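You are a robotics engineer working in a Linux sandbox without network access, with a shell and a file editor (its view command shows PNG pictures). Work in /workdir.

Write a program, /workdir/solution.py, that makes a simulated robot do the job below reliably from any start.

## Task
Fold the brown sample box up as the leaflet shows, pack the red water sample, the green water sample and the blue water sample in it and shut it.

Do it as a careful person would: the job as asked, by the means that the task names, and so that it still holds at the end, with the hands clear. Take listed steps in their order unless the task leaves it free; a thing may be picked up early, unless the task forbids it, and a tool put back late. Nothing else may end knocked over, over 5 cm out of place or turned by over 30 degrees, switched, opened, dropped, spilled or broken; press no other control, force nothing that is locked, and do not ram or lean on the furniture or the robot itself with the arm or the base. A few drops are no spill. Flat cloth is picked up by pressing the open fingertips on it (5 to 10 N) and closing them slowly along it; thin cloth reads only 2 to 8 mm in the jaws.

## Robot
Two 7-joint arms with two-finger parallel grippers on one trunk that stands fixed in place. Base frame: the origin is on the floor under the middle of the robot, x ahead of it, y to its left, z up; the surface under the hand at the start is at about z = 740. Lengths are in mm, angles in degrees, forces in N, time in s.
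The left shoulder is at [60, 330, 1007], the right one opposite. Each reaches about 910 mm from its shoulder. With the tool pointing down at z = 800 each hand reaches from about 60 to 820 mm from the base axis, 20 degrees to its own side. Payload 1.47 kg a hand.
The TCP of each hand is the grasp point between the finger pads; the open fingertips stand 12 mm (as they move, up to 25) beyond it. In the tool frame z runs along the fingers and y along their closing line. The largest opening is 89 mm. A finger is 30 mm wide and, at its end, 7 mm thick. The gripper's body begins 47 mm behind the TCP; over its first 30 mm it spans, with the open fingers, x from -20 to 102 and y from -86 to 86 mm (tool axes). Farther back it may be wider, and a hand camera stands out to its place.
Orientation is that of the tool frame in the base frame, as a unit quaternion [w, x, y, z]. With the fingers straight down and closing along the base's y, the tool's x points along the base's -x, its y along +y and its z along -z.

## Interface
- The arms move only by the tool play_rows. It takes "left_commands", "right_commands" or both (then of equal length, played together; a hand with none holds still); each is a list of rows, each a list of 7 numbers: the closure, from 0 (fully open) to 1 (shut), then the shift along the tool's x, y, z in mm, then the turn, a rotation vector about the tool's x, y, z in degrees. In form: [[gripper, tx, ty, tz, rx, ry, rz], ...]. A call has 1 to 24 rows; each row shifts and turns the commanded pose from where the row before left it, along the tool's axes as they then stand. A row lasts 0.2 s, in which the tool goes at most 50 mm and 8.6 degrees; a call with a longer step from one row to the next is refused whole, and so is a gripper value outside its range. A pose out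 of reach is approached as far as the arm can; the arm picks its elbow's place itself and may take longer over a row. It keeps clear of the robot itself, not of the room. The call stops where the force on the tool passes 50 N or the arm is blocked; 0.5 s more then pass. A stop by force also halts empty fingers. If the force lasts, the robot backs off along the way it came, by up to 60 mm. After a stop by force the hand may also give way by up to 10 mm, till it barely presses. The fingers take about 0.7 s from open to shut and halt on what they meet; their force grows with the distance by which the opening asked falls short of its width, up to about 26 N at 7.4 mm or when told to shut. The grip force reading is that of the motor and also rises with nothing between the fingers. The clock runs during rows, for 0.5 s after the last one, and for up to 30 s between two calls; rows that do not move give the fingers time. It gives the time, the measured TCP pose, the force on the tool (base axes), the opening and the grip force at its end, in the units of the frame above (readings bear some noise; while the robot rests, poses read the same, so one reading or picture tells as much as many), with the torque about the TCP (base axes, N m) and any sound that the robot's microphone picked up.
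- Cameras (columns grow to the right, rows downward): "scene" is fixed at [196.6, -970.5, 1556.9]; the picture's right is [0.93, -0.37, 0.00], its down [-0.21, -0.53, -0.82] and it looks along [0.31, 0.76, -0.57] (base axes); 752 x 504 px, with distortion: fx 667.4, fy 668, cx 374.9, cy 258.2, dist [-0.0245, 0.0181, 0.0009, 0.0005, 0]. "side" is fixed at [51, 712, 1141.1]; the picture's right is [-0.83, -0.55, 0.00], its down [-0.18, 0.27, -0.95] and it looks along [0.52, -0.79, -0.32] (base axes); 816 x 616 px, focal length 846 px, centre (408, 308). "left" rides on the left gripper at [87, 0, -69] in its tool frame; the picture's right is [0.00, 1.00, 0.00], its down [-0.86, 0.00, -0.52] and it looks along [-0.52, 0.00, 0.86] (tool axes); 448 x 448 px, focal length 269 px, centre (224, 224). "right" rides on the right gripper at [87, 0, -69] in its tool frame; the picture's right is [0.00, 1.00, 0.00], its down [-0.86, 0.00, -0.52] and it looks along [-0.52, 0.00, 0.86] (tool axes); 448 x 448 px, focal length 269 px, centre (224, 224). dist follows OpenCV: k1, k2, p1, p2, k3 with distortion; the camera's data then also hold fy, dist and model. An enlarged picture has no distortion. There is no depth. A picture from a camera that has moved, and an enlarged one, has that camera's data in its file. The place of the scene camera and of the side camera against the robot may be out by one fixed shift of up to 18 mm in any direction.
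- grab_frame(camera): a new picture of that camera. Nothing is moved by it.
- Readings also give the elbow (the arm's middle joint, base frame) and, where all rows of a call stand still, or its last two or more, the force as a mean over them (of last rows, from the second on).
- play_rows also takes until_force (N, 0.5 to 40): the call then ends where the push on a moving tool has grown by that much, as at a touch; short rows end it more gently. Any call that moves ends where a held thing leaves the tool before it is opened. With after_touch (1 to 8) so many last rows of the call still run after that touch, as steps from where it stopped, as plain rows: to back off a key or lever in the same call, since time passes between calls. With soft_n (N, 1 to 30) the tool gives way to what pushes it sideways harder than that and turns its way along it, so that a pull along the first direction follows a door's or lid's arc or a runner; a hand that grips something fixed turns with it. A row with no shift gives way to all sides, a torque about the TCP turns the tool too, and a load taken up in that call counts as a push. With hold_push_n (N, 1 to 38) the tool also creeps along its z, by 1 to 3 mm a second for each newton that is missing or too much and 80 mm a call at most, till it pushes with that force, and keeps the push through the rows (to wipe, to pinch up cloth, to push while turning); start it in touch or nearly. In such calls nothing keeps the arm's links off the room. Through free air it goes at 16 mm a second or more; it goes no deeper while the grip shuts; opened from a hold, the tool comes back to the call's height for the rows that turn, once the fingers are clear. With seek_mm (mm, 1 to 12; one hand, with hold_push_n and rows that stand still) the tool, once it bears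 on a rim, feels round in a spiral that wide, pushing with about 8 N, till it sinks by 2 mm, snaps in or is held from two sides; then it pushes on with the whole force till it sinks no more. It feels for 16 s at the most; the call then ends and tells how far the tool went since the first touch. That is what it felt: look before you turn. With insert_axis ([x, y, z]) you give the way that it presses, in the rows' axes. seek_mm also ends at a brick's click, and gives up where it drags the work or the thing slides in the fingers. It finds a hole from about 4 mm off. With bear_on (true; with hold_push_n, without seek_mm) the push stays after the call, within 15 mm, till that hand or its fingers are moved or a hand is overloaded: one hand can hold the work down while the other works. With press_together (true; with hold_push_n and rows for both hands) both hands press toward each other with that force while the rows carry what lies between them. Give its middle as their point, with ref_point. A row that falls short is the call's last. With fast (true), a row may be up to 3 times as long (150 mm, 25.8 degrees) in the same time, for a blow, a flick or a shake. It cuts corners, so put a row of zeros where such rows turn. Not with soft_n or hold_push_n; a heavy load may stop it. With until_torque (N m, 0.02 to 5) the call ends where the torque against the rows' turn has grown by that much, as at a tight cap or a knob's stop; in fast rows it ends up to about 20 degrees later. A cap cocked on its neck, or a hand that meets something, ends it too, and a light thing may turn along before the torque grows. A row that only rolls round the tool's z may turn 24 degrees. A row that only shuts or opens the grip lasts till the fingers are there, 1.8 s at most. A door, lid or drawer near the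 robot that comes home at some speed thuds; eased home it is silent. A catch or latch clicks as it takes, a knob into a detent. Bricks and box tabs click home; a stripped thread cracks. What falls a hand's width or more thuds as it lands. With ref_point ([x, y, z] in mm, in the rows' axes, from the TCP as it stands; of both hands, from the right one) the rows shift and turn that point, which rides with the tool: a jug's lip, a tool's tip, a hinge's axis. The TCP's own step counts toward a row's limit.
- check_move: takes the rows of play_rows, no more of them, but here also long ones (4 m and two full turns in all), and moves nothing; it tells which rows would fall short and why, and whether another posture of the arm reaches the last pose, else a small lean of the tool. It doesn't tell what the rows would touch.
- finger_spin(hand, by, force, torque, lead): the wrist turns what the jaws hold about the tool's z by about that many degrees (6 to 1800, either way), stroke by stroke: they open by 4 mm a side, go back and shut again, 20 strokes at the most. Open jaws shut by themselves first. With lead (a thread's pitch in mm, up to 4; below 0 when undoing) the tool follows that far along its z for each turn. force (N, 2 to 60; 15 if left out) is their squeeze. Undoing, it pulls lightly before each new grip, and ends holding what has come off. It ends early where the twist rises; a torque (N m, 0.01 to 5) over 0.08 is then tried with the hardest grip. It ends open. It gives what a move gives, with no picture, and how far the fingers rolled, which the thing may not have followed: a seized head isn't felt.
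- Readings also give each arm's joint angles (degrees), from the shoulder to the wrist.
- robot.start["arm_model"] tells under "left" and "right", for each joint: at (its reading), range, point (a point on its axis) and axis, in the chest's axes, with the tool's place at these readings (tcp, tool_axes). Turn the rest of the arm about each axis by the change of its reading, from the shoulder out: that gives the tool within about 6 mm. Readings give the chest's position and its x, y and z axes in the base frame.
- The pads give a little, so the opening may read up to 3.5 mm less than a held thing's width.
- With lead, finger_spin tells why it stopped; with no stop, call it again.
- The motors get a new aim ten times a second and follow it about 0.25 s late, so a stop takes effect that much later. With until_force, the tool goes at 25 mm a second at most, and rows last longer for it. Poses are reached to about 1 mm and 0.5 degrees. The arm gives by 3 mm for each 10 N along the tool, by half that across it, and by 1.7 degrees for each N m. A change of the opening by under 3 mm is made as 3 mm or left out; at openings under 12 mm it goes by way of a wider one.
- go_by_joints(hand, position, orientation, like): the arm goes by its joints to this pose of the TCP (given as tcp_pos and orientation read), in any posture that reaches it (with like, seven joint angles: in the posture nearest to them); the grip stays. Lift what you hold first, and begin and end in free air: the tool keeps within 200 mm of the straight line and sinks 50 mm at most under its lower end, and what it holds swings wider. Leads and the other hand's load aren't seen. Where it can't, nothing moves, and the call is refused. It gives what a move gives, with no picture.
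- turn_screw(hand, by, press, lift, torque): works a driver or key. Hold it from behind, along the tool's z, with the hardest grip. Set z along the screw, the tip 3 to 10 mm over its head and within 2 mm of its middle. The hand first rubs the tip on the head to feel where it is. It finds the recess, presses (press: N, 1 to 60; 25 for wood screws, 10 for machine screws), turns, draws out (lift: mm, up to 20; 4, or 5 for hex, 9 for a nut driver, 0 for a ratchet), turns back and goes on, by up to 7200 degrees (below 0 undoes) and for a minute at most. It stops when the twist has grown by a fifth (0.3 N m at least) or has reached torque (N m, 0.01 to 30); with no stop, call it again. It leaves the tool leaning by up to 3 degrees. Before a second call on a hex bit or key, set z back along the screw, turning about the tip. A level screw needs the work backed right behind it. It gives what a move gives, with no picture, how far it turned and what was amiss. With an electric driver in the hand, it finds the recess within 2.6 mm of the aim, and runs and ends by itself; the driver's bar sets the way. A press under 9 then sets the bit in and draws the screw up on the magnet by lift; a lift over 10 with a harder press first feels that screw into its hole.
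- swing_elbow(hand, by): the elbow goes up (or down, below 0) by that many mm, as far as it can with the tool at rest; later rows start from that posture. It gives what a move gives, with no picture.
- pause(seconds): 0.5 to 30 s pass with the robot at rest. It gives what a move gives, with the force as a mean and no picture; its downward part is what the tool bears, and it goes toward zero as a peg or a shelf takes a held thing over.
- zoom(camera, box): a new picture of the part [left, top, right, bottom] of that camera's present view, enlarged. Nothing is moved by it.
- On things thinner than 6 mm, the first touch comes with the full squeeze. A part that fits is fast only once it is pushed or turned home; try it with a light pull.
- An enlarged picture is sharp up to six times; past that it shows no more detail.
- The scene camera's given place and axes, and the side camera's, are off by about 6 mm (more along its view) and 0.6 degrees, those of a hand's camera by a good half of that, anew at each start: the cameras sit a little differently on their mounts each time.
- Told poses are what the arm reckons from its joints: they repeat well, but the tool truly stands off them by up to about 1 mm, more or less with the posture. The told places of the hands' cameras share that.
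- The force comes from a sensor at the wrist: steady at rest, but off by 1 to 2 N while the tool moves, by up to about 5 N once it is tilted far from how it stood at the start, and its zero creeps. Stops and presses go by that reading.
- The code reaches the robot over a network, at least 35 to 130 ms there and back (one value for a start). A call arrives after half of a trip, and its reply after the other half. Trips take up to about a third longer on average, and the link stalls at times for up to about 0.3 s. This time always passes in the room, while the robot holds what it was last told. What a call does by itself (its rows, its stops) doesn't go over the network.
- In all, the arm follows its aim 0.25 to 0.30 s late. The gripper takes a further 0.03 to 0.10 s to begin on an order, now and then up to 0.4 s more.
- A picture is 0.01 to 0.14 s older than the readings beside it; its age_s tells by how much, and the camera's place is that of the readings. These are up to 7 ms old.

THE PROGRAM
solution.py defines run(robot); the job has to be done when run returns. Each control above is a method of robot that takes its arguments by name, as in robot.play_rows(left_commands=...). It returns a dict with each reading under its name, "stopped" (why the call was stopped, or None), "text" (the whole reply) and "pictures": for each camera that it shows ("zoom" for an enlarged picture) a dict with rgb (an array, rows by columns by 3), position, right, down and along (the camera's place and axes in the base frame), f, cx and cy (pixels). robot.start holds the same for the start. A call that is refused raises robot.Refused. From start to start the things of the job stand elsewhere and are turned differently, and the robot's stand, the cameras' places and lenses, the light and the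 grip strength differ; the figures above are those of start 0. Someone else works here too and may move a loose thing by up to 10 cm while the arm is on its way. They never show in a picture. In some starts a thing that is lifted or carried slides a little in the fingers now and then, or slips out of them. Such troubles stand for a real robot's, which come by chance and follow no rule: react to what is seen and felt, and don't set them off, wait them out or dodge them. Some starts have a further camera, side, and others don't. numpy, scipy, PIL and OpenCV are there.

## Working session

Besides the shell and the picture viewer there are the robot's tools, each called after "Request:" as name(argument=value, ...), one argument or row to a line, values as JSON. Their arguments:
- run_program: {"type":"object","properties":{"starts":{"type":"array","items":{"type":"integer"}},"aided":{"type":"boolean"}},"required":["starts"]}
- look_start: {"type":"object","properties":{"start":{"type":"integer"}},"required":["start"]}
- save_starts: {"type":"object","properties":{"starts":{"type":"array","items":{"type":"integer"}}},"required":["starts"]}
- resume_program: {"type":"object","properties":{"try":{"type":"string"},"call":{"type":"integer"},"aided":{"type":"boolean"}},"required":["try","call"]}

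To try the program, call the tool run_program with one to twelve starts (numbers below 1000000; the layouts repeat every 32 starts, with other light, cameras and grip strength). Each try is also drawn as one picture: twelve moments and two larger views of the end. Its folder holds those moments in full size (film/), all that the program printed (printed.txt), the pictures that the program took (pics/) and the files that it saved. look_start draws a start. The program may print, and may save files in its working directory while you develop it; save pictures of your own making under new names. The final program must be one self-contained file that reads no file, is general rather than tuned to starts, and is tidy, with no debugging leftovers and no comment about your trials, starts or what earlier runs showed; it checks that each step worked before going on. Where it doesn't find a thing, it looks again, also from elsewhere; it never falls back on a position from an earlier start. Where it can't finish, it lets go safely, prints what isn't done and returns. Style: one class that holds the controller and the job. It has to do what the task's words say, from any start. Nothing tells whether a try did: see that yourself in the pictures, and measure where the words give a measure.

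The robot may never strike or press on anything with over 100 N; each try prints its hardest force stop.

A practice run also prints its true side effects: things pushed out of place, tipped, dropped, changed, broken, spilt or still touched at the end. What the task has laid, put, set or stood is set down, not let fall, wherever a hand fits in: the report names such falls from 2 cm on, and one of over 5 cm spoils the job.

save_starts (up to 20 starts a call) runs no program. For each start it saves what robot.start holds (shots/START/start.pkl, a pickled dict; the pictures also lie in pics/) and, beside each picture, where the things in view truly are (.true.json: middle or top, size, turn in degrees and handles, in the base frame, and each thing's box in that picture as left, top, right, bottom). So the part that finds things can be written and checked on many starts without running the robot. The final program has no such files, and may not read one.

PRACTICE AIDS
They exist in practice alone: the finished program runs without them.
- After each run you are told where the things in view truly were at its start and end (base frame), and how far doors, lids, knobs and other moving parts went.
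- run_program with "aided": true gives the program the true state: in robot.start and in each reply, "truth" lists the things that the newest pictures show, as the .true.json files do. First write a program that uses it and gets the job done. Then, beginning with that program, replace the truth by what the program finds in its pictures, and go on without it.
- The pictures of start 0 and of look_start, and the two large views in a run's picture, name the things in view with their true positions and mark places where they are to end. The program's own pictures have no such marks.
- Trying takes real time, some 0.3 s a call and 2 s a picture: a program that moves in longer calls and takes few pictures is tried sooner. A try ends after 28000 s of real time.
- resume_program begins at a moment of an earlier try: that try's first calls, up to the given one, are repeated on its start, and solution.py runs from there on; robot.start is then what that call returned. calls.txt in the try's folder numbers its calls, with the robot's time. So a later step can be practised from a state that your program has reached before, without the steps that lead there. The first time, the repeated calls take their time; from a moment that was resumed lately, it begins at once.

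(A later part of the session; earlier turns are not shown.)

```bash
cd /workdir && cat src/20_box.py src/30_fold.py src/40_lid.py
```

```text
    # ---- The box as it stands. ----

    def at(self, x, y, z=0.0):
        """A point of the box frame in the base frame."""
        return vec(*self.centre, self.table) + self.way(x, y, z)

    def way(self, x, y, z=0.0):
        return x * level(self.yaw) + y * level(self.yaw + 90) + z * UP

    def frames(self, angles=None):
        """For each panel, the rotation and shift that take it from the flat blank to its place in the base frame."""
        angles = {**self.angles, **(angles or {})}
        bends = turn([vec(out[1], -out[0], 0) * angles.get(name, 0.0) for name, (_, _, out, _) in PANELS.items()])
        frames = {None: (turn(self.yaw * UP), self.at(0, 0, CARD / 2))}
        for (name, (parent, crease, _, _)), bend in zip(PANELS.items(), bends):
            (rotation, shift), pivot = frames[parent], vec(*crease, 0)
            frames[name] = rotation @ bend, shift + rotation @ (pivot - bend @ pivot)
        return np.array([frames[name][0] for name in PANELS]), np.array([frames[name][1] for name in PANELS])

    def placed(self, panels, points, angles=None):
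        """Where points of the numbered panels of the flat blank are now."""
        rotations, shifts = self.frames(angles)
        return np.einsum("nij,...nj->...ni", rotations[panels], points) + shifts[panels]

    def folded(self, name, x, y, angles=None):
        return self.placed([NAMES.index(name)], vec(x, y, 0)[None], angles)[0]

    def box_balls(self):
        """Small balls along the edges of the panels that stand off the table."""
        points = self.placed(RIM_PANEL, RIM_POINT)
        points = np.vstack([points[points[:, 2] > self.table + 10], vec(0, 0, 0)])
        return np.column_stack([points, np.full(len(points), 2.0)])

    def has_side_up(self):
        return any(self.angles.get(f"{side} side", 0.0) > 60 for side in SIDES)

    def headroom(self):
        """A height over the table at which a hand passes over everything on it."""
        return max(70.0, self.placed(RIM_PANEL, RIM_POINT)[:, 2].max() - self.table + 22)

    def outline(self):
        """The corners of the box as seen from above, a convex polygon."""
        return cv2.convexHull(self.placed(RIM_PANEL, RIM_POINT)[:, :2].astype(np.float32))[:, 0]

    @contextmanager
    def supposing(self, place=None, angles=None):
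        """For planning: as if the box stood at `place` (x, y, yaw), folded to `angles`."""
        true = self.centre, self.yaw, self.angles
        if place is not None:
            self.centre, self.yaw = vec(*place[:2]), place[2]
        self.angles = {**self.angles, **(angles or {})}
        try:
            yield
        finally:
            self.centre, self.yaw, self.angles = true

    # ---- Folding: one hand bears on the blank while the other works. ----

    @staticmethod
    def step(options, holds, force, work, helps=None, held=None):
        """A step: the working hand's options, the poses from which the other hand may bear down with `force`, and
        `work(hand, option's index)`. `helps` lists for each option how the other hand may join in at its end;
        that hand then holds only during the first `held` poses."""
        return SimpleNamespace(options=options, holds=holds, force=force, work=work, helps=helps, held=held)

    def step_for(self, name):
        s = SIDES.get(name.split()[0])
        if name.endswith("side"):
            return self.raise_panel(name, 163.0, 12.0, [self.at(-s * x, 0) for x in (60, 45, 30)])
        if name.endswith("wing"):
            return self.raise_panel(name, 165.0, 8.0, [self.at(-s * x, 186) for x in (60, 45, 30)])
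        if name == "flap":
            return self.raise_panel(name, 100.0, 8.0, [self.at(0, y) for y in (128, 140)])
        if name.endswith("ear"):
            return self.fold_ear(name)
        return {"inner wall": self.crease_inner, "front wall": self.raise_front, "wall top": self.latch_front,
                "back wall": self.raise_lid, "lid": self.shut_lid}[name]()

    @staticmethod
    def tip_pose(point, away, lean, camera, opening=0.0):
        """The hand, leaning `away`, with the lowest edge of its tips at `point`."""
        corner = (FINGER_HALF if camera % 180 == 0 else FINGER_THICK) * (cos(lean) * away - sin(lean) * UP) * (lean > 0)
        return grip_pose(point - corner, tool_axes(heading(away) + camera, lean * away), opening)

    def hold_options(self, points, away, leans=(0, 20, 40), cameras=(0, 90, 180, 270), openings=(0.0,)):
        """Poses just over the given points of the blank, leaning `away` more or less; open tips must both come down."""
        return [[self.tip_pose(point + (CARD + 4.0) * UP, away, lean, camera, opening)]
                for point, lean, camera, opening in itertools.product(points, leans, cameras, openings)
                if not (opening and lean and camera % 180)]

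    # A lane is the upright plane in which a hand works: (point under the crease, way out to the edge, hand's axes).

    @staticmethod
    def lanes(crease, out):
        """The hand may have its camera to either side."""
        return [(crease, out, tool_axes(heading(out) + camera)) for camera in (90, 270)]

    @staticmethod
    def pad_pose(lane, u, z, lean=6.0, opening=70.0):
        """The open hand, leaning outwards, with the lower end of its outer pad at (u, z)."""
        crease, out, axes = lane
        tilt = turn(np.cross(UP, lean * out))
        low = (FINGER_HALF - 3.0) * abs(axes[2, 0]) * (tilt @ UP)
        return grip_pose(crease + u * out + z * UP + low, tilt @ axes, opening, out)

    def push_pose(self, lane, lengths, angles, lean, opening, inset=10.0):
        """The outer pad behind a row of panels at the given angles, its tip `inset` short of the free edge."""
        def along(angle):
            return vec(cos(angle), sin(angle))

        slopes = np.cumsum(angles)
        face = max(slopes[-1], 90.0 - lean)
        edge = CARD / 2 * (along(90) + along(slopes[-1] - 90)) + sum(n * along(a) for n, a in zip(lengths, slopes))
        normal = along(face - 90)
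        clear = -min(normal @ (across * along(-lean) + up * along(90 - lean)) for across, up in ((0, 1.4), (2, 0), (7, 0)))
        snug = np.interp(slopes[-1], [40, 70], [2.0, 0.0]) * along(slopes[-1])
        return self.pad_pose(lane, *(edge - snug - inset * along(face) + clear * normal), lean, opening)

    @staticmethod
    def stages(table, steps):
        """Values between the rows of a table, changing by at most `steps` at a time."""
        table = np.array(table, float)
        rows = [table[0]]
        for a, b in zip(table, table[1:]):
            rows += list(np.linspace(a, b, int(np.ceil(np.max(np.abs(b - a) / steps))) + 1)[1:])
        return rows

    def catch_edge(self, hand, lane, reach, clear=7.0, grip=12.0, stops=()):
        """Lifts a flat panel by the pad's friction on its edge; returns the lane, corrected by what was felt.
        The push on the edge is set to `grip` anew after the rows given as `stops`."""
        crease, out, axes = lane
        for _ in range(3):
            self.move(hand, [self.pad_pose(lane, reach + clear, 5)])
            if not self.touch(hand, -9 * UP, 2.0):
                raise Trouble("there is no table beside the edge of the card")
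            floor = self.pose(hand)[0][2] - self.pad_pose(lane, 0, 0)[0][2]
            floor += 0.8 if floor < -0.7 else -0.4
            free, depth = self.force(hand), 4.5
            for _ in range(5):
                self.move(hand, [self.pad_pose(lane, reach - depth, floor)], 3.0)
                push = (self.force(hand) - free) @ out
                if push > BITE - 2.0:
                    break
                depth += 0.7 * (BITE - push)
            edge = (self.pose(hand)[0] - self.pad_pose(lane, 0, 0)[0]) @ out
            give = np.clip((edge - reach + depth) / max(push, 1.0), 0.5, 1.0)
            more = 0.0
            for angles in np.split(np.arange(5.0, 46.0, 5.0), stops):
                lifted = []
                for a in angles:
                    load = turn(a * UP) @ vec(np.interp(a, [0, 15], [BITE, grip]) + more, -np.interp(a, [0, 10, 40], [0, 2.5, 4]), 0)
                    lifted.append(self.pad_pose(lane, edge - reach * (1 - cos(a)) - give * load[0],
                                                floor + reach * sin(a) - GIVE_ALONG * load[1]))
                self.stroke(hand, lifted)
                more += np.clip(grip - (self.force(hand) - free) @ (cos(a) * out + sin(a) * UP), -4, 4)
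            if (self.force(hand) - free) @ out > 1.8:
                return crease + (edge - reach + 1.6) * out + floor * UP, out, axes
            self.move(hand, [self.pad_pose(lane, reach + clear + 3, 0.7 * reach + 4)], 12.0)
        raise Trouble("the edge of the card cannot be lifted")

    def push_panel(self, hand, lane, reach, track):
        """Lets a lifted edge go, brings the pad down outside it and in behind it, and pushes it along the track."""
        point, axes, opening = track[0]
        self.move(hand, [self.pad_pose(lane, reach + 10, max(0.8 * reach, self.aim[hand][0][2] - self.pad_pose(lane, 0, -3)[0][2]))], 12.0)
        self.move(hand, [(point + 14 * lane[1] + 12 * UP, axes, opening), (point + 10 * lane[1], axes, opening)], 9.0)
        self.move(hand, track[:1], 4.0)
        self.stroke(hand, track[1:])

    def raise_panel(self, name, angle, dwell, hold_points):
        """Takes a side, a wing or the flap by its edge and holds it bent over to `angle`, since card springs back."""
        _, crease, out, outline = PANELS[name]
        reach, start = max((np.array(outline) - crease) @ out), self.angles.get(name, 0.0)
        lanes = self.lanes(self.at(*crease), self.way(*out))

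        def bend(lane):
            table = [(np.degrees(np.arcsin(12.5 / reach)), 15, 70), (50, 18, 60), (100, 18, 30), (angle, 10 if angle < 150 else 4, 30)]
            rows = [row for row in self.stages(table, [8, 6, 10]) if row[0] > min(start, 90) - 25]
            return [self.push_pose(lane, [reach], row[:1], *row[1:]) for row in rows]

        def work(hand, index):
            lane = lanes[index] if start > 20 else self.catch_edge(hand, lanes[index], reach)
            track = bend(lane)
            self.push_panel(hand, lane, reach, track)
            self.wait(dwell)
            self.move(hand, track[:-11:-2], 15.0)

        options = [[self.pad_pose(lane, reach + 7, 60 if start > 20 else 5), self.pad_pose(lane, reach + 14, 14), *bend(lane)[::-7]]
                   for lane in lanes]
        aways = [turn(aside * UP) @ -self.way(*out) for aside in ((0,) if self.has_side_up() else (0, -70, 70))]
        return self.step(options, [hold for away in aways for hold in self.hold_options(hold_points, away)], HOLD, work)

    def fold_ear(self, name, angle=162.0):
        """Sweeps an ear round its crease until it nearly lies on the side."""
        side, end, _ = name.split()
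        s, t = SIDES[side], 1 if end == "back" else -1
        slope, tip = 1 / np.tan(np.radians(self.angles[side + " side"])), 18.0
        start = min(self.angles.get(name, 0.0), -12.0)
        inward, onward = self.way(-s, 0), self.way(0, t)
        frames = [tool_axes(self.yaw + camera) for camera in (0, 180)]

        def pose(psi, axes, clear=0.0):
            hinge = self.at(s * (HALF_X + (tip - CARD / 2) * slope + clear), t * EAR_HINGE, tip)
            along, normal = cos(psi) * onward + sin(psi) * inward, sin(psi) * onward - cos(psi) * inward
            corner = sum(size * axis * np.tanh(8 * axis @ normal) for size, axis in ((FINGER_HALF, axes[:, 0]), (7.0, axes[:, 1])))
            return grip_pose(hinge + np.interp(psi, [0, 120, 160], [30, 30, 38]) * along + CARD / 2 * normal + corner, axes, 0.0)

        def work(hand, index):
            self.move(hand, [pose(psi, frames[index]) for psi in np.linspace(start, angle, 14)], 9.0)
            self.wait(2.0)
            self.move(hand, [pose(psi, frames[index]) for psi in np.linspace(angle, 70, 6)], 15.0)

        options = [[pose(start, axes, 14 + 27 * max(slope, 0)), pose(90, axes), pose(angle, axes)] for axes in frames]
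        holds = self.hold_options([self.at(0, y) for y in (135, 175, 210)], self.way(0, 1), openings=(80.0, 0.0))
        if t > 0:
            holds += self.hold_options([self.at(0, -35)], self.way(0, -1), openings=(50.0, 0.0))
        return self.step(options, holds, 24.0, work)

    def crease_inner(self):
        """Creases the inner wall alone. The pad slides down on its edge, which keeps the wall top flat on the table."""
        out, reach = self.way(0, -1), 42.0
        lanes = self.lanes(self.at(0, -116.5), out)

        def bend(lane):
            table = [(62, 0, 70, 9), (80, -8, 70, 15), (100, -10, 60, 18), (135, -10, 50, 20), (160, 0, 50, 16)]
            return [self.push_pose(lane, [reach], row[:1], *row[1:]) for row in self.stages(table, [6, 4, 10, 3])]

        def work(hand, index):
            lane = self.catch_edge(hand, lanes[index], reach, grip=17.0, stops=(3, 5))
            track = bend(lane)
            self.stroke(hand, track)
            self.wait(6.0)
            self.move(hand, [track[-6], self.pad_pose(lane, 5, 24, -8, 60), self.pad_pose(lane, 24, 36, 0)], 12.0)

        options = [[self.pad_pose(lane, reach + 7, 5), *bend(lane)[::-6]] for lane in lanes]
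        return self.step(options, self.hold_options([self.at(0, y) for y in (35, 50)], -out), HOLD, work)

    def raise_front(self):
        """Takes the front wall by the creased corner and raises it."""
        out, reach = self.way(0, -1), 51.0
        lanes = self.lanes(self.at(0, -HALF_Y), out)

        def bend(lane):
            return [self.push_pose(lane, [reach], row[:1], *row[1:]) for row in self.stages([(15, 15, 70), (50, 20, 80), (96, 22, 80)], 8.0)]

        def work(hand, index):
            lane = self.catch_edge(hand, lanes[index], reach, clear=24.0)
            track = bend(lane)
            self.push_panel(hand, lane, reach, track)
            self.wait(4.0)
            self.move(hand, track[:2:-2], 15.0)
            self.move(hand, [self.shifted(hand, 15 * out + 25 * UP)], 25.0)

        options = [[self.pad_pose(lane, reach + 24, 5), *bend(lane)[::-5]] for lane in lanes]
        return self.step(options, self.hold_options([self.at(0, y) for y in (35, 50)], -out), HOLD, work)

    def await_slack(self, hand, pose):
        """Gives card that binds the time to slide, so that the hand gets near the pose without forcing it."""
        for _ in range(4):
            if np.linalg.norm(self.pose(hand)[0] - pose[0]) < 9 and self.pose(hand)[2] < max(pose[2], 7) + 5:
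                return
            self.wait(2.0)
        if np.linalg.norm(self.force(hand)) > 22 or self.pose(hand)[2] > pose[2] + 22:
            raise Trouble("the inner wall binds")

    def latch_front(self):
        """Pinches the inner wall against the front wall; the other hand then presses the tabs into their slots."""
        out = self.way(0, -1)
        plans = list(itertools.product(self.lanes(self.at(0, -HALF_Y), out), (-45, 45)))
        tilts = list(itertools.product((50, 90), (20, 35, 50), (0, 90, 180, 270)))

        def pinch(lane, x):
            table = [(40, 22, 20, FULL_OPEN), (20, 26, 28, FULL_OPEN), (1.5, 38, 36, FULL_OPEN), (1.5, 38, 36, 42),
                     (1.5, 30, 30, 40), (1.5, 18, 24, 35), (1.5, 13, 15, 27), (1.5, 12, 6, 16), (1.5, 12, 0, 2)]
            lane = (lane[0] + self.way(x, 0), out, turn(-20.0 * np.sign(x) * out) @ lane[2])
            track = [self.pad_pose(lane, *row) for row in self.stages(table, [6, 4, 5, 7])]
            return [(track[0][0] + 15 * out + 65 * UP, *track[0][1:]), *track]

        def presses(x):
            return [[self.tip_pose(self.at(-1.2 * x, -62.5, 56), self.way(-np.sign(x) * sin(aside), cos(aside)), lean, camera)]
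                    for aside, lean, camera in tilts]

        def work(hand, index):
            track, presser = pinch(*plans[index]), HANDS[hand == "left"]
            self.move(hand, track[1:2], 20.0)
            self.stroke(hand, track[2:-12])
            for k in range(-12, 0, 3):
                self.stroke(hand, track[k:][:3])
                self.await_slack(hand, track[k:][2])
            options = presses(plans[index][1])
            margins = vec(*self.beside(presser, options, hand, self.pose(hand)))
            if margins.max() < -3:
                raise Trouble("there is no room for the second hand")
            costs = self.efforts(presser, options) + [(90 - aside) / 4 for aside, _, _ in tilts]
            press = options[np.argmax(np.where(margins > 0, margins - costs, margins - 50))][0]
            self.travel({presser: press}, 65.0)
            self.move(presser, [(press[0] + (self.pose(hand)[0] - track[-1][0]) @ out * out, *press[1:])], 10.0)
            self.touch(presser, -14 * UP, 3.0)
            for _ in range(10):
                rooms = {presser: SEAT - self.force(presser)[2], hand: 0.6 * SEAT - self.force(hand)[2]}
                if self.heard("click") or rooms[presser] < 2:
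                    break
                aims = {h: self.shifted(h, -min(3.0, GIVE_ALONG * rooms[h]) * UP) for h in HANDS}
                aims[presser] = aims[presser][0] + 0.3 * (self.force(presser) @ out) * out, *aims[presser][1:]
                if self.play({h: self.between(self.aim[h], [aims[h]], 2.0) for h in HANDS}):
                    break
            self.stroke(hand, [self.pose(hand)[:2] + (24.0,)])
            self.move(presser, [self.shifted(presser, 20 * UP)], 10.0)

        options = [[track[0], *track[::-9][::-1]] for track in (pinch(*plan) for plan in plans)]
        helps = [presses(x) for _, x in plans]
        return self.step(options, self.hold_options([self.at(0, y) for y in (35, 50)], -out), HOLD, work, helps)

    # ---- The lid. The holding hand bears on the middle sample. ----

    def lid_holds(self):
        return self.hold_options([self.at(0, -12, SAMPLE)], self.way(0, -1), (50,), (0,))

    def raise_lid(self):
        """Lifts the lid by a wing, then pushes it over so that it stays upright."""
        out = self.way(0, 1)
        rising = self.stages([(8, 3), (30, 9), (90, 12), (90, 45)], 6.0)
        plans = list(itertools.product(SIDES, (0, 180)))

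        def lift(side, camera):
            track = []
            for back, lid in np.linspace((0, 0), (45, 14), 13):
                point = self.folded(f"{side} wing", SIDES[side] * (LID_HALF + 13), 190, {"back wall": back, "lid": lid})
                track.append(grip_pose(point, tool_axes(self.yaw + 90 + camera, (25 - back - lid) * out), 0.0))
            return track

        def push(camera, back, lid, inset=18.0):
            slope = back + lid
            lean = np.interp(slope, [70, 110], [20, 35])
            face = max(slope, 90 - lean)
            corner = self.folded("lid", 0, FLAP_HINGE, {"back wall": back, "lid": lid})
            point = corner + (2.0 * sin(face) - inset * cos(face)) * out - (CARD / 2 * cos(face) + inset * sin(face)) * UP
            return grip_pose(point + FINGER_HALF * (cos(lean) * out - sin(lean) * UP), tool_axes(self.yaw + 90 + camera, lean * out), 0.0)

        def work(hand, index):
            track = lift(*plans[index])
            self.set_opening(hand, 0.0)
            self.stroke(hand, track[1:])
            self.move(hand, track[:4:-1])
            self.set_opening(hand, 36.0)
            self.move(hand, [self.shifted(hand, 55 * UP)], 15.0)
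            track = [push(plans[index][1], *row) for row in rising]
            point, axes, opening = track[0]
            self.move(hand, [(point + 45 * out + 90 * UP, axes, opening), (point + 40 * out, axes, opening)], 20.0)
            self.move(hand, track[:1], 6.0)
            self.stroke(hand, track[1:])
            self.wait(8.0)
            self.move(hand, track[:-14:-2], 20.0)
            self.move(hand, [self.shifted(hand, 30 * out + 30 * UP)])

        options = []
        for plan in plans:
            track, (point, axes, opening) = lift(*plan), push(plan[1], *rising[0])
            options.append([track[0][:2] + (36.0,), *track[4::4], (point + 40 * out, axes, opening),
                            *(push(plan[1], *row) for row in rising[::-4])])
        return self.step(options, self.lid_holds(), 14.0, work)

    def clamp_pose(self, camera, back, lid, opening=85.0):
        """The open hand behind the lid: its inner fingertip presses the lid, its outer pad ends behind the back wall."""
        out, slope = self.way(0, 1), back + lid
        hinge = self.folded("lid", 0, LID_HINGE, {"back wall": back})
        along, normal = cos(slope) * out + sin(slope) * UP, sin(slope) * out - cos(slope) * UP
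        lean = min(np.interp(slope, [90, 130], [34, 30]), np.degrees(np.arcsin(min(1.0, (14 + 80 * sin(max(slope, 90))) / opening))))
        across = cos(lean) * out - sin(lean) * UP
        clear = CARD / 2 + max(0.0, FINGER_THICK * across @ normal)
        reach = np.interp(slope, [90, 150], [100, 80])
        if slope > 150:
            reach = min(84.0, (self.at(0, HALF_Y + 1.0) - hinge - clear * normal - opening * across) @ out / cos(slope))
        point = hinge + reach * along + clear * normal
        return grip_pose(point, tool_axes(self.yaw + 90 + camera, lean * out), opening, -out)

    def tuck_pose(self, lid, flap, beyond, lean=8.0):
        """The shut hand in front of the lid, the inner edge of its tip on the flap's outer face or `beyond` it."""
        out, face = self.way(0, 1), 91.0 + lid + flap
        point = self.folded("flap", 0, FLAP_HINGE + 22.0, {"back wall": 91.0, "lid": lid, "flap": flap})
        point = point + (CARD / 2 - beyond) * (sin(face) * out - cos(face) * UP)
        return grip_pose(point - FINGER_HALF * (cos(lean) * out + sin(lean) * UP), tool_axes(self.yaw - 90, -lean * out), 0.0)

    def shut_lid(self):
        """One hand brings the lid down while the other bends the flap in behind the front wall, where it wedges."""
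        out, cameras = self.way(0, 1), (90, 270)
        upright, lowered = self.stages([(50, 25), (90, 25), (91, 38)], 5.0), self.stages([(91, 38), (91, 68)], 5.0)
        ready = self.tuck_pose(68, 50, -10)

        def entry(pose, shift):
            return pose[0] + shift * out, *pose[1:]

        def work(hand, index):
            camera, other = cameras[index], HANDS[hand == "left"]
            self.move(hand, [self.clamp_pose(camera, *row) for row in upright], 15.0)
            retreat = [self.tip_pose(self.at(0, y, z), -out, lean, 0) for y, z, lean in ((-15, 40, 50), (-45, 56, 42), (-95, 62, 24))]
            self.move(other, retreat + [entry(ready, -40)], 25.0)
            self.bearing.discard(other)
            if not self.settle([other]):
                self.move(other, [entry(ready, -40)])
            self.stroke(hand, [self.clamp_pose(camera, *row) for row in lowered[1:]])
            self.move(other, [ready], 15.0)
            self.stroke(other, [self.tuck_pose(68, flap, beyond) for flap, beyond in np.linspace((52, 0), (102, TUCK), 12)])
            for lid, flap in np.linspace((68, 102), (75.5, 97), 4)[1:]:
                if self.play({hand: [self.clamp_pose(camera, 91, lid)], other: [self.tuck_pose(lid, flap, TUCK)]}):
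                    raise Trouble("the flap does not go in")
            self.move(other, [self.shifted(other, -15 * out + 3 * UP)], 4.0)
            self.move(other, [self.shifted(other, -30 * out + 40 * UP)], 15.0)
            self.stroke(hand, [self.clamp_pose(camera, 91, lid) for lid in np.linspace(79, 92, 8)])
            self.wait(3.0)
            self.move(hand, [self.shifted(hand, 5 * out + 8 * UP), self.shifted(hand, 10 * out + 70 * UP)], 8.0)

        options = [[entry(self.clamp_pose(camera, *upright[0]), 35),
                    *(self.clamp_pose(camera, *row) for row in ((70, 25), (91, 38), (91, 92), (91, 55), (91, 68)))]
                   for camera in cameras]
        tucks = [[entry(ready, -40), self.tuck_pose(68, 102, TUCK)]]
        return self.step(options, self.lid_holds(), 14.0, work, [tucks] * 2, held=3)
```

```bash
cd /workdir && cat src/50_samples.py src/60_place.py src/70_job.py src/90_run.py
```

```text
    # ---- The samples. ----

    def loose_samples(self):
        return [colour for colour in SLOTS if colour not in self.packed]

    def sample_balls(self, colours):
        return np.array([(*(self.samples[colour][0] + k * level(self.samples[colour][1])[:2]), self.table + SAMPLE / 2, 16.0)
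                         for colour in colours for k in (-23, 0, 23)]).reshape(-1, 4)

    def holding(self, grip, centre, angle, floor=0.0, opening=None):
        """The pose in which the hand has a lying sample in the given grip: (camera's heading from its axis, lean)."""
        camera, lean = grip
        width = SAMPLE_LENGTH if camera % 180 else SAMPLE
        axes = tool_axes(angle + camera, -lean * level(angle + camera))
        depth = (SAMPLE / 2 - max(9.0, 5 + FINGER_HALF * sin(lean))) / cos(lean)
        point = grip_pose(vec(*centre, self.table + floor + SAMPLE / 2) + depth * axes[:, 2], axes, width)[0]
        return point, axes, width if opening is None else min(width + opening, FULL_OPEN)

    def choose_carry(self, colour, places, cameras):
        """The best hand, grip and jaw opening to take a sample to one of the places (centre, heading, floor), or None."""
        obstacles = np.vstack([self.box_balls(), self.sample_balls(set(SLOTS) - {colour})])
        for gap, margin in ((24.0, 2.5), (12.0, 2.5), (8.0, 6.0)):
            plans = list(itertools.product(itertools.product(cameras, (0, 20, 35)), range(len(places))))
            options = [[self.holding(grip, *self.samples[colour], opening=gap), self.holding(grip, *places[k])]
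                       for grip, k in plans]
            choice = self.choose_one(options, [obstacles - (0, 0, 0, margin)],
                                     [0.15 * lean + 4 * (camera % 180 > 0) + 0.2 * k for (camera, lean), k in plans])
            if choice:
                grip, k = plans[choice.index]
                return choice.hand, grip, gap, places[k]
        return None

    def carry(self, colour, places, cameras=(0, 180)):
        """Takes a sample, after a close look at it, and sets it down on one of the places; tells whether it arrived."""
        for _ in range(4):
            plan = self.choose_carry(colour, places, cameras)
            if plan is None:
                return False
            hand, grip, gap, place = plan
            other = HANDS[hand == "left"]
            centre, angle = self.samples[colour]
            self.travel({hand: self.holding(grip, centre, angle, opening=30.0), other: self.rest_pose(other)}, self.headroom() + 15)
            sighting = self.sight_sample([self.view(hand)], colour)
            if sighting is None:
                self.find_samples([colour])
                continue
            self.samples[colour] = sighting[0], angle + wrap(2 * (sighting[1] - angle)) / 2
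            if np.linalg.norm(self.samples[colour][0] - centre) < 12 and abs(self.samples[colour][1] - angle) < 15:
                break
        else:
            raise Trouble(f"the {colour} sample cannot be seen from close by")
        pick, put = self.holding(grip, *self.samples[colour], opening=gap), self.holding(grip, *place, opening=-8.0)
        self.move(hand, [self.raised(pick, self.headroom())])
        self.move(hand, [pick], 15.0)
        self.set_opening(hand, put[2])
        if self.pose(hand)[2] < put[2] + 3:
            raise Trouble(f"the {colour} sample is not between the fingers")
        self.carrier = hand
        if not self.set_down(hand, put):
            self.set_down(hand, pick[:2] + put[2:])
            raise Trouble(f"something is in the way of the {colour} sample")
        self.samples[colour] = vec(*place[0]), place[1]
        return True

    def set_down(self, hand, pose):
        """Brings what the hand holds to the pose and lets it go on touch; tells whether it got down so far."""
        self.travel({hand: pose}, self.headroom() - 8, gentle=True)
        if self.pose(hand)[2] < pose[2] + 3:
            raise Trouble("the sample has slipped out")
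        if not self.touch(hand, pose[0] - self.aim[hand][0] + 12 * UP, 6.0, 10.0):
            self.touch(hand, -16 * UP, 3.0)
        if self.aim[hand][0][2] > pose[0][2] + 25:
            return False
        self.set_opening(hand, pose[2] + 15)
        self.carrier = None
        self.lift_off([hand])
        return True

    def park(self, colour, path):
        """Lays a sample aside: on free table, within easy reach, and clear of the box on its path and of the work on it."""
        with self.supposing(path[-1], dict.fromkeys(PANELS, 0.0)):
            elbow_room = [self.at(x, y)[:2] for x in (-165, 165) for y in (-50, 220)] + [self.at(0, y)[:2] for y in (-200, 320)]
            keep_out = cv2.convexHull(np.float32([*self.outline(), *elbow_room]))[:, 0]
        spots = MAP[::8, ::8].reshape(-1, 2)
        others = distance.cdist(spots, [self.samples[other][0] for other in SLOTS if other != colour]).min(1)
        reach = distance.cdist(spots, [(60, 330), (60, -330)]).min(1)
        room = np.min([self.on_table(spots) - 45, self.off_leaflet(np.column_stack([spots, np.full(len(spots), self.table)])) - 70,
                       outside(keep_out, spots) - 45, outside(self.swept(path), spots) - 55, others - 90,
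                       660 - reach, reach - 260, spots[:, 0] - 230], 0)
        way = np.linalg.norm(spots - self.samples[colour][0], axis=1)
        order = [k for k in np.argsort(0.03 * way - np.minimum(room, 20)) if room[k] > -15]
        for batch in (order[:2], order[2:40:8]):
            places = [(spots[k], angle, 0.0) for k in batch for angle in (0, 90, 180, 270)]
            if places and self.carry(colour, places, (0, 90, 180, 270)):
                return
        raise Trouble(f"the {colour} sample cannot be laid aside")

    def in_slot(self, colour):
        centre, angle = self.samples[colour]
        across, along = turn(-self.yaw * UP)[:2, :2] @ (centre - self.centre)
        return colour not in self.unseen and abs(across - SLOTS[colour]) < 14 and abs(along - 4) < 22 and abs(cos(angle - self.yaw)) < sin(15)

    def pack(self, colour):
        """Lays a sample into its place in the box, lengthwise from front to back."""
        def places():
            return [(self.at(SLOTS[colour], 4)[:2], self.yaw + end, CARD) for end in (90, -90)]

        if not self.carry(colour, places()):
            self.park(colour, [None])
            if not self.carry(colour, places()):
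                raise Trouble(f"the {colour} sample cannot be brought to the box")

    # ---- Where the box should stand, so that both hands can work on it. ----

    def ease(self, index, place=None):
        """The margin with which the hands could do a step of those to do, with the box at `place`."""
        with self.supposing(place, {panel: angle for name in self.todo[:index] for panel, angle in FOLDS[name][0].items()}):
            choice = self.choose_pair(self.step_for(self.todo[index]))
        return choice.margin if choice else 0.0

    def steps_doable(self, place, margin, first=0):
        return next((k for k in range(first, len(self.todo)) if self.ease(k, place) <= margin), len(self.todo))

    def standing_room(self, place):
        """How far the box's floor lies within the table's edges, and its outline before the leaflet."""
        with self.supposing(place):
            floor = [self.at(x, y) for x in (-HALF_X, HALF_X) for y in (-HALF_Y, HALF_Y)]
            outline = self.outline()
        return vec(self.on_table(floor).min(), self.off_leaflet(np.column_stack([outline, np.full(len(outline), self.table)])).min())

    def swept(self, path):
        """The convex polygon that the box covers on its way along the path."""
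        corners = []
        for place in path:
            with self.supposing(place):
                corners.append(self.outline())
        return cv2.convexHull(np.vstack(corners))[:, 0]

    def in_the_way(self, path):
        """The samples on the table that the box would meet on the path."""
        loose = self.loose_samples()
        gaps = np.full(3 * len(loose), np.inf)
        for place in path[1:]:
            gaps = np.minimum(gaps, outside(self.swept([place]), self.sample_balls(loose)[:, :2]))
        now = outside(self.outline(), self.sample_balls(loose)[:, :2])
        return [colour for colour, near in zip(loose, (gaps < np.minimum(now - 2, 20)).reshape(-1, 3)) if near.any()]

    def drag_tracks(self, path):
        """The ways in which a hand can have the box by a standing side all along the path."""
        tracks = []
        for (side, s), camera in itertools.product(SIDES.items(), (90, 270)):
            angle = self.angles.get(f"{side} side", 0.0)
            if angle > 60:
                track = []
                for place in path:
                    with self.supposing(place):
                        track.append(grip_pose(self.folded(f"{side} side", s * (HALF_X + 15), 0), tool_axes(self.yaw + camera), 0.0))
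                tracks.append([track[0][:2] + (22 + 90 * max(cos(angle), 0),), *track])
        return tracks

    def drag_path(self, goal):
        """A path on which the box can be slid to the goal: turning first, meanwhile or last; or None."""
        start = vec(*self.centre, self.yaw)
        goal = vec(*goal[:2], self.yaw + wrap(goal[2] - self.yaw))
        least, paths = np.minimum(self.standing_room(start) - 3, 10), []
        for corner in ((start + goal) / 2, vec(*goal[:2], start[2]), vec(*start[:2], goal[2])):
            path = self.stages([start, corner, goal], [12, 12, 4])
            if all((self.standing_room(place) > least).all() for place in path[::2]):
                paths.append((len(self.in_the_way(path[::-3][::-1])), len(paths), path))
        for _, _, path in sorted(paths):
            if self.choose_one(self.drag_tracks([path[0], *path[::-5][::-1]])):
                return path
        return None

    def better_place(self):
        """The path to a place at which more of the next steps can be done than here, as many as possible; or None."""
        ranked = []
        for place in itertools.product(range(380, 621, 30), range(-210, 151, 30), range(-180, 180, 30)):
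            swing = abs(wrap(place[2] - self.yaw))
            if swing < 135 and (self.standing_room(place) > (15, 20)).all():
                crowd = len(self.in_the_way([None, place]))
                ranked.append((np.linalg.norm(place[:2] - self.centre) / 60 + swing / 30 + 2 * crowd, place))
        best, most, hard = None, self.steps_doable(None, 2.0), []
        for _, place in sorted(ranked):
            if most == len(self.todo):
                break
            failed = next((k for k in dict.fromkeys([*hard, *range(most, -1, -1)]) if self.ease(k, place) <= 5.0), None)
            if failed is not None:
                hard = [failed] + [k for k in hard if k != failed][:2]
            elif path := self.drag_path(place):
                best, most = path, self.steps_doable(place, 5.0, most + 1)
        return best

    def drag(self, path):
        """Clears the way, takes the box by a standing side and slides it along the path."""
        for colour in self.in_the_way(path):
            self.park(colour, path)
        tracks = self.drag_tracks(path)
        choice = self.choose_one(tracks)
        if choice is None:
            raise Trouble("no hand can slide the box")
        hand, other, before = choice.hand, HANDS[choice.hand == "left"], vec(*self.centre, self.yaw)
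        self.hover({hand: tracks[choice.index][0], other: self.rest_pose(other)}, [hand])
        track = self.drag_tracks(path + np.linspace(vec(*self.centre, self.yaw) - before, 0, len(path)))[choice.index]
        self.move(hand, track[:1], 15.0)
        self.set_opening(hand, 0.0)
        self.stroke(hand, track[2:])
        self.set_opening(hand, track[0][2])
        self.centre, self.yaw = path[-1][:2], path[-1][2]
        self.lift_off([hand])

    # ---- Finding things, and the job itself. ----

    def look(self, viewpoint, spot=None, height=300.0):
        """Both hands' views of a spot (the middle of the box, unless given) from high above."""
        ahead, aside, spin = VIEWPOINTS[viewpoint % len(VIEWPOINTS)]
        x, y = np.clip(self.outline().mean(0) if spot is None else spot, (400, -130), (560, 130))
        goals = {hand: (vec(x + ahead, y - s * aside, self.table + height + 15), tool_axes(-s * spin), FULL_OPEN)
                 for hand, s in SIDES.items()}
        self.travel(goals)
        self.raise_elbows()
        if self.untwist():
            self.travel(goals)
        return [self.view(hand) for hand in HANDS]

    def note_samples(self, views, colours):
        """Notes where the views show these samples; returns those that they don't show."""
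        sightings = {colour: self.sight_sample(views, colour) for colour in colours}
        self.samples.update({colour: sighting for colour, sighting in sightings.items() if sighting})
        return [colour for colour in colours if not sightings[colour]]

    def find_samples(self, colours):
        """Looks from one place after another until the samples are found."""
        spots = [self.samples[colours[0]][0]] * 3 if colours[0] in self.samples else []
        for viewpoint, spot in enumerate(spots + [(560, 130), (560, -130), (400, 130), (400, -130)] * 2):
            colours = self.note_samples(self.look(viewpoint, spot), colours)
            if not colours:
                return
        raise Trouble(f"the {colours[0]} sample cannot be found")

    def survey(self):
        """Finds the blank, the samples, the table's edges and the leaflet."""
        views = [self.view(hand, self.robot.start["pictures"][hand]) for hand in HANDS]
        for spot in ((500, -30), (540, 60), (460, -100)):
            for viewpoint in (1, 2, 0):
                views += self.look(viewpoint, spot, 320.0)
            self.table, self.mounts = TABLE, {hand: np.zeros(6) for hand in HANDS}
            self.search_box(views, range(0, 360, 4))
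            if self.fit_box(views, calibrate=True) > 0.7:
                break
            views = []
        else:
            raise Trouble("the blank cannot be found")
        missing = self.note_samples(views, list(SLOTS))
        edges = [self.edge_cells(view) for view in views]
        self.find_table(edges)
        self.find_leaflet(edges)
        if missing:
            self.find_samples(missing)

    def hover(self, goals, hands):
        """Brings the hands over their goals and makes sure, by a close look, that the box is still where it was."""
        self.travel(goals)
        centre, yaw = self.centre, self.yaw
        with self.supposing():
            there = self.fit_box([self.view(hand) for hand in hands]) > 0.3 and self.is_near(centre, yaw, 4.0)
        if not there:
            self.check_box()
            if not self.is_near(centre, yaw, 8.0):
                raise Trouble("the box has been moved")
            self.travel(goals)

    def is_near(self, centre, yaw, tolerance):
        return np.linalg.norm(self.centre - centre) < tolerance and abs(wrap(self.yaw - yaw)) < 0.4 * tolerance

    def check_box(self, guesses=({},), satisfied=lambda: True):
        """Measures the box and the samples, and looks from more places while the result does not satisfy."""
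        views = []
        for viewpoint in range(6):
            views += self.look(viewpoint)
            if not self.locate_box(views, guesses, range(-60, 61, 4) if viewpoint < 2 else range(0, 360, 4)):
                views = []
                continue
            self.unseen = self.note_samples(views, self.loose_samples())
            if satisfied() or len(views) > 5:
                return
        raise Trouble("the box cannot be found")

    def make_way(self):
        """Slides the box to where more of the next steps can be done, if there is such a place."""
        path = self.has_side_up() and self.better_place()
        if path:
            self.drag(path)
            self.check_box()

    def fold(self, name):
        """One try at the next step."""
        if self.ease(0) <= 2.0:
            self.make_way()
        step = self.step_for(name)
        choice = self.choose_pair(step)
        if choice is None:
            raise Trouble(f"the hands cannot both reach the {name}")
        for colour in self.loose_samples():
            if gap_between(choice.balls, self.sample_balls([colour])) < 6 or outside(self.outline(), [self.samples[colour][0]]) < 0:
                self.park(colour, [None])
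        self.hover({choice.worker: step.options[choice.index][0], choice.holder: step.holds[choice.hold][0]}, HANDS)
        step = self.step_for(name)
        hold = step.holds[choice.hold][0]
        self.move(choice.holder, [hold], 30.0)
        self.bear_down(choice.holder, step.force)
        self.centre = self.centre + 0.5 * (self.pose(choice.holder)[0] - hold[0])[:2]
        step = self.step_for(name)
        self.move(choice.worker, step.options[choice.index][:1], 30.0)
        step.work(choice.worker, choice.index)
        with self.supposing(None, FOLDS[name][0]):
            height = self.headroom()
        self.lift_off(HANDS, max(height, self.headroom()))

    def is_folded(self, name):
        goal, least = FOLDS[name]

        def bent():
            return sum(map(self.angles.get, goal)) > least

        self.check_box([goal, {crease: self.angles.get(crease, 0.0) for crease in goal}], bent)
        if name == "wall top" and bent():
            self.angles.update(LOCKED)
        return bent()

    def let_go(self):
        """Sets down what is carried, opens what is shut on something and lifts both hands clear."""
        for hand in HANDS:
            self.resync(hand)
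            if hand == self.carrier and self.pose(hand)[2] > self.aim[hand][2] + 3:
                self.touch(hand, (self.table + 10 - self.aim[hand][0][2]) * UP, 3.0, 4.0)
            if hand not in self.bearing and self.reading[hand + "_gripper_force"] > 8:
                self.set_opening(hand, min(self.pose(hand)[2] + 14, FULL_OPEN))
        self.carrier = None
        for hand in sorted(HANDS, key=self.bearing.__contains__):
            self.lift_off([hand])

    def insist(self, what, attempt, done):
        """Tries until a look shows that it is done."""
        for _ in range(4):
            try:
                attempt()
            except (Trouble, self.robot.Refused) as trouble:
                print(f"While trying to {what}: {trouble}.")
                self.let_go()
            if done():
                return
        raise Trouble(f"could not {what}")

    def do_job(self):
        self.survey()
        if self.ease(1) > self.ease(0):
            self.todo[:2] = self.todo[1::-1]
        self.go_on()

    def go_on(self):
        while self.todo:
            name = self.todo[0]
            if len(self.todo) == len(FOLDS) - 1 or name == "back wall":
                self.insist("slide the box", self.make_way, lambda: True)
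            for colour in self.loose_samples() if name == "back wall" else ():
                self.insist(f"pack the {colour} sample", lambda: self.pack(colour), lambda: self.is_packed(colour))
                self.packed.add(colour)
            self.insist(f"fold the {name}", lambda: self.fold(name), lambda: self.is_folded(name))
            self.todo.pop(0)

    def is_packed(self, colour):
        self.check_box(satisfied=lambda: self.in_slot(colour))
        return self.in_slot(colour)

    def run(self):
        try:
            self.do_job()
            print("The box is folded, packed and shut.")
        except (Trouble, self.robot.Refused) as trouble:
            undone = [f"folding the {name}" for name in self.todo] + [f"packing the {colour} sample" for colour in self.loose_samples()]
            print(f"Stopped: {trouble}. Not done: {', '.join(undone)}.")
        try:
            self.let_go()
            self.travel({hand: self.rest_pose(hand) for hand in HANDS})
        except (Trouble, self.robot.Refused) as trouble:
            print(f"The hands stay where they are: {trouble}.")


def run(robot):
    BoxPacker(robot).run()
```

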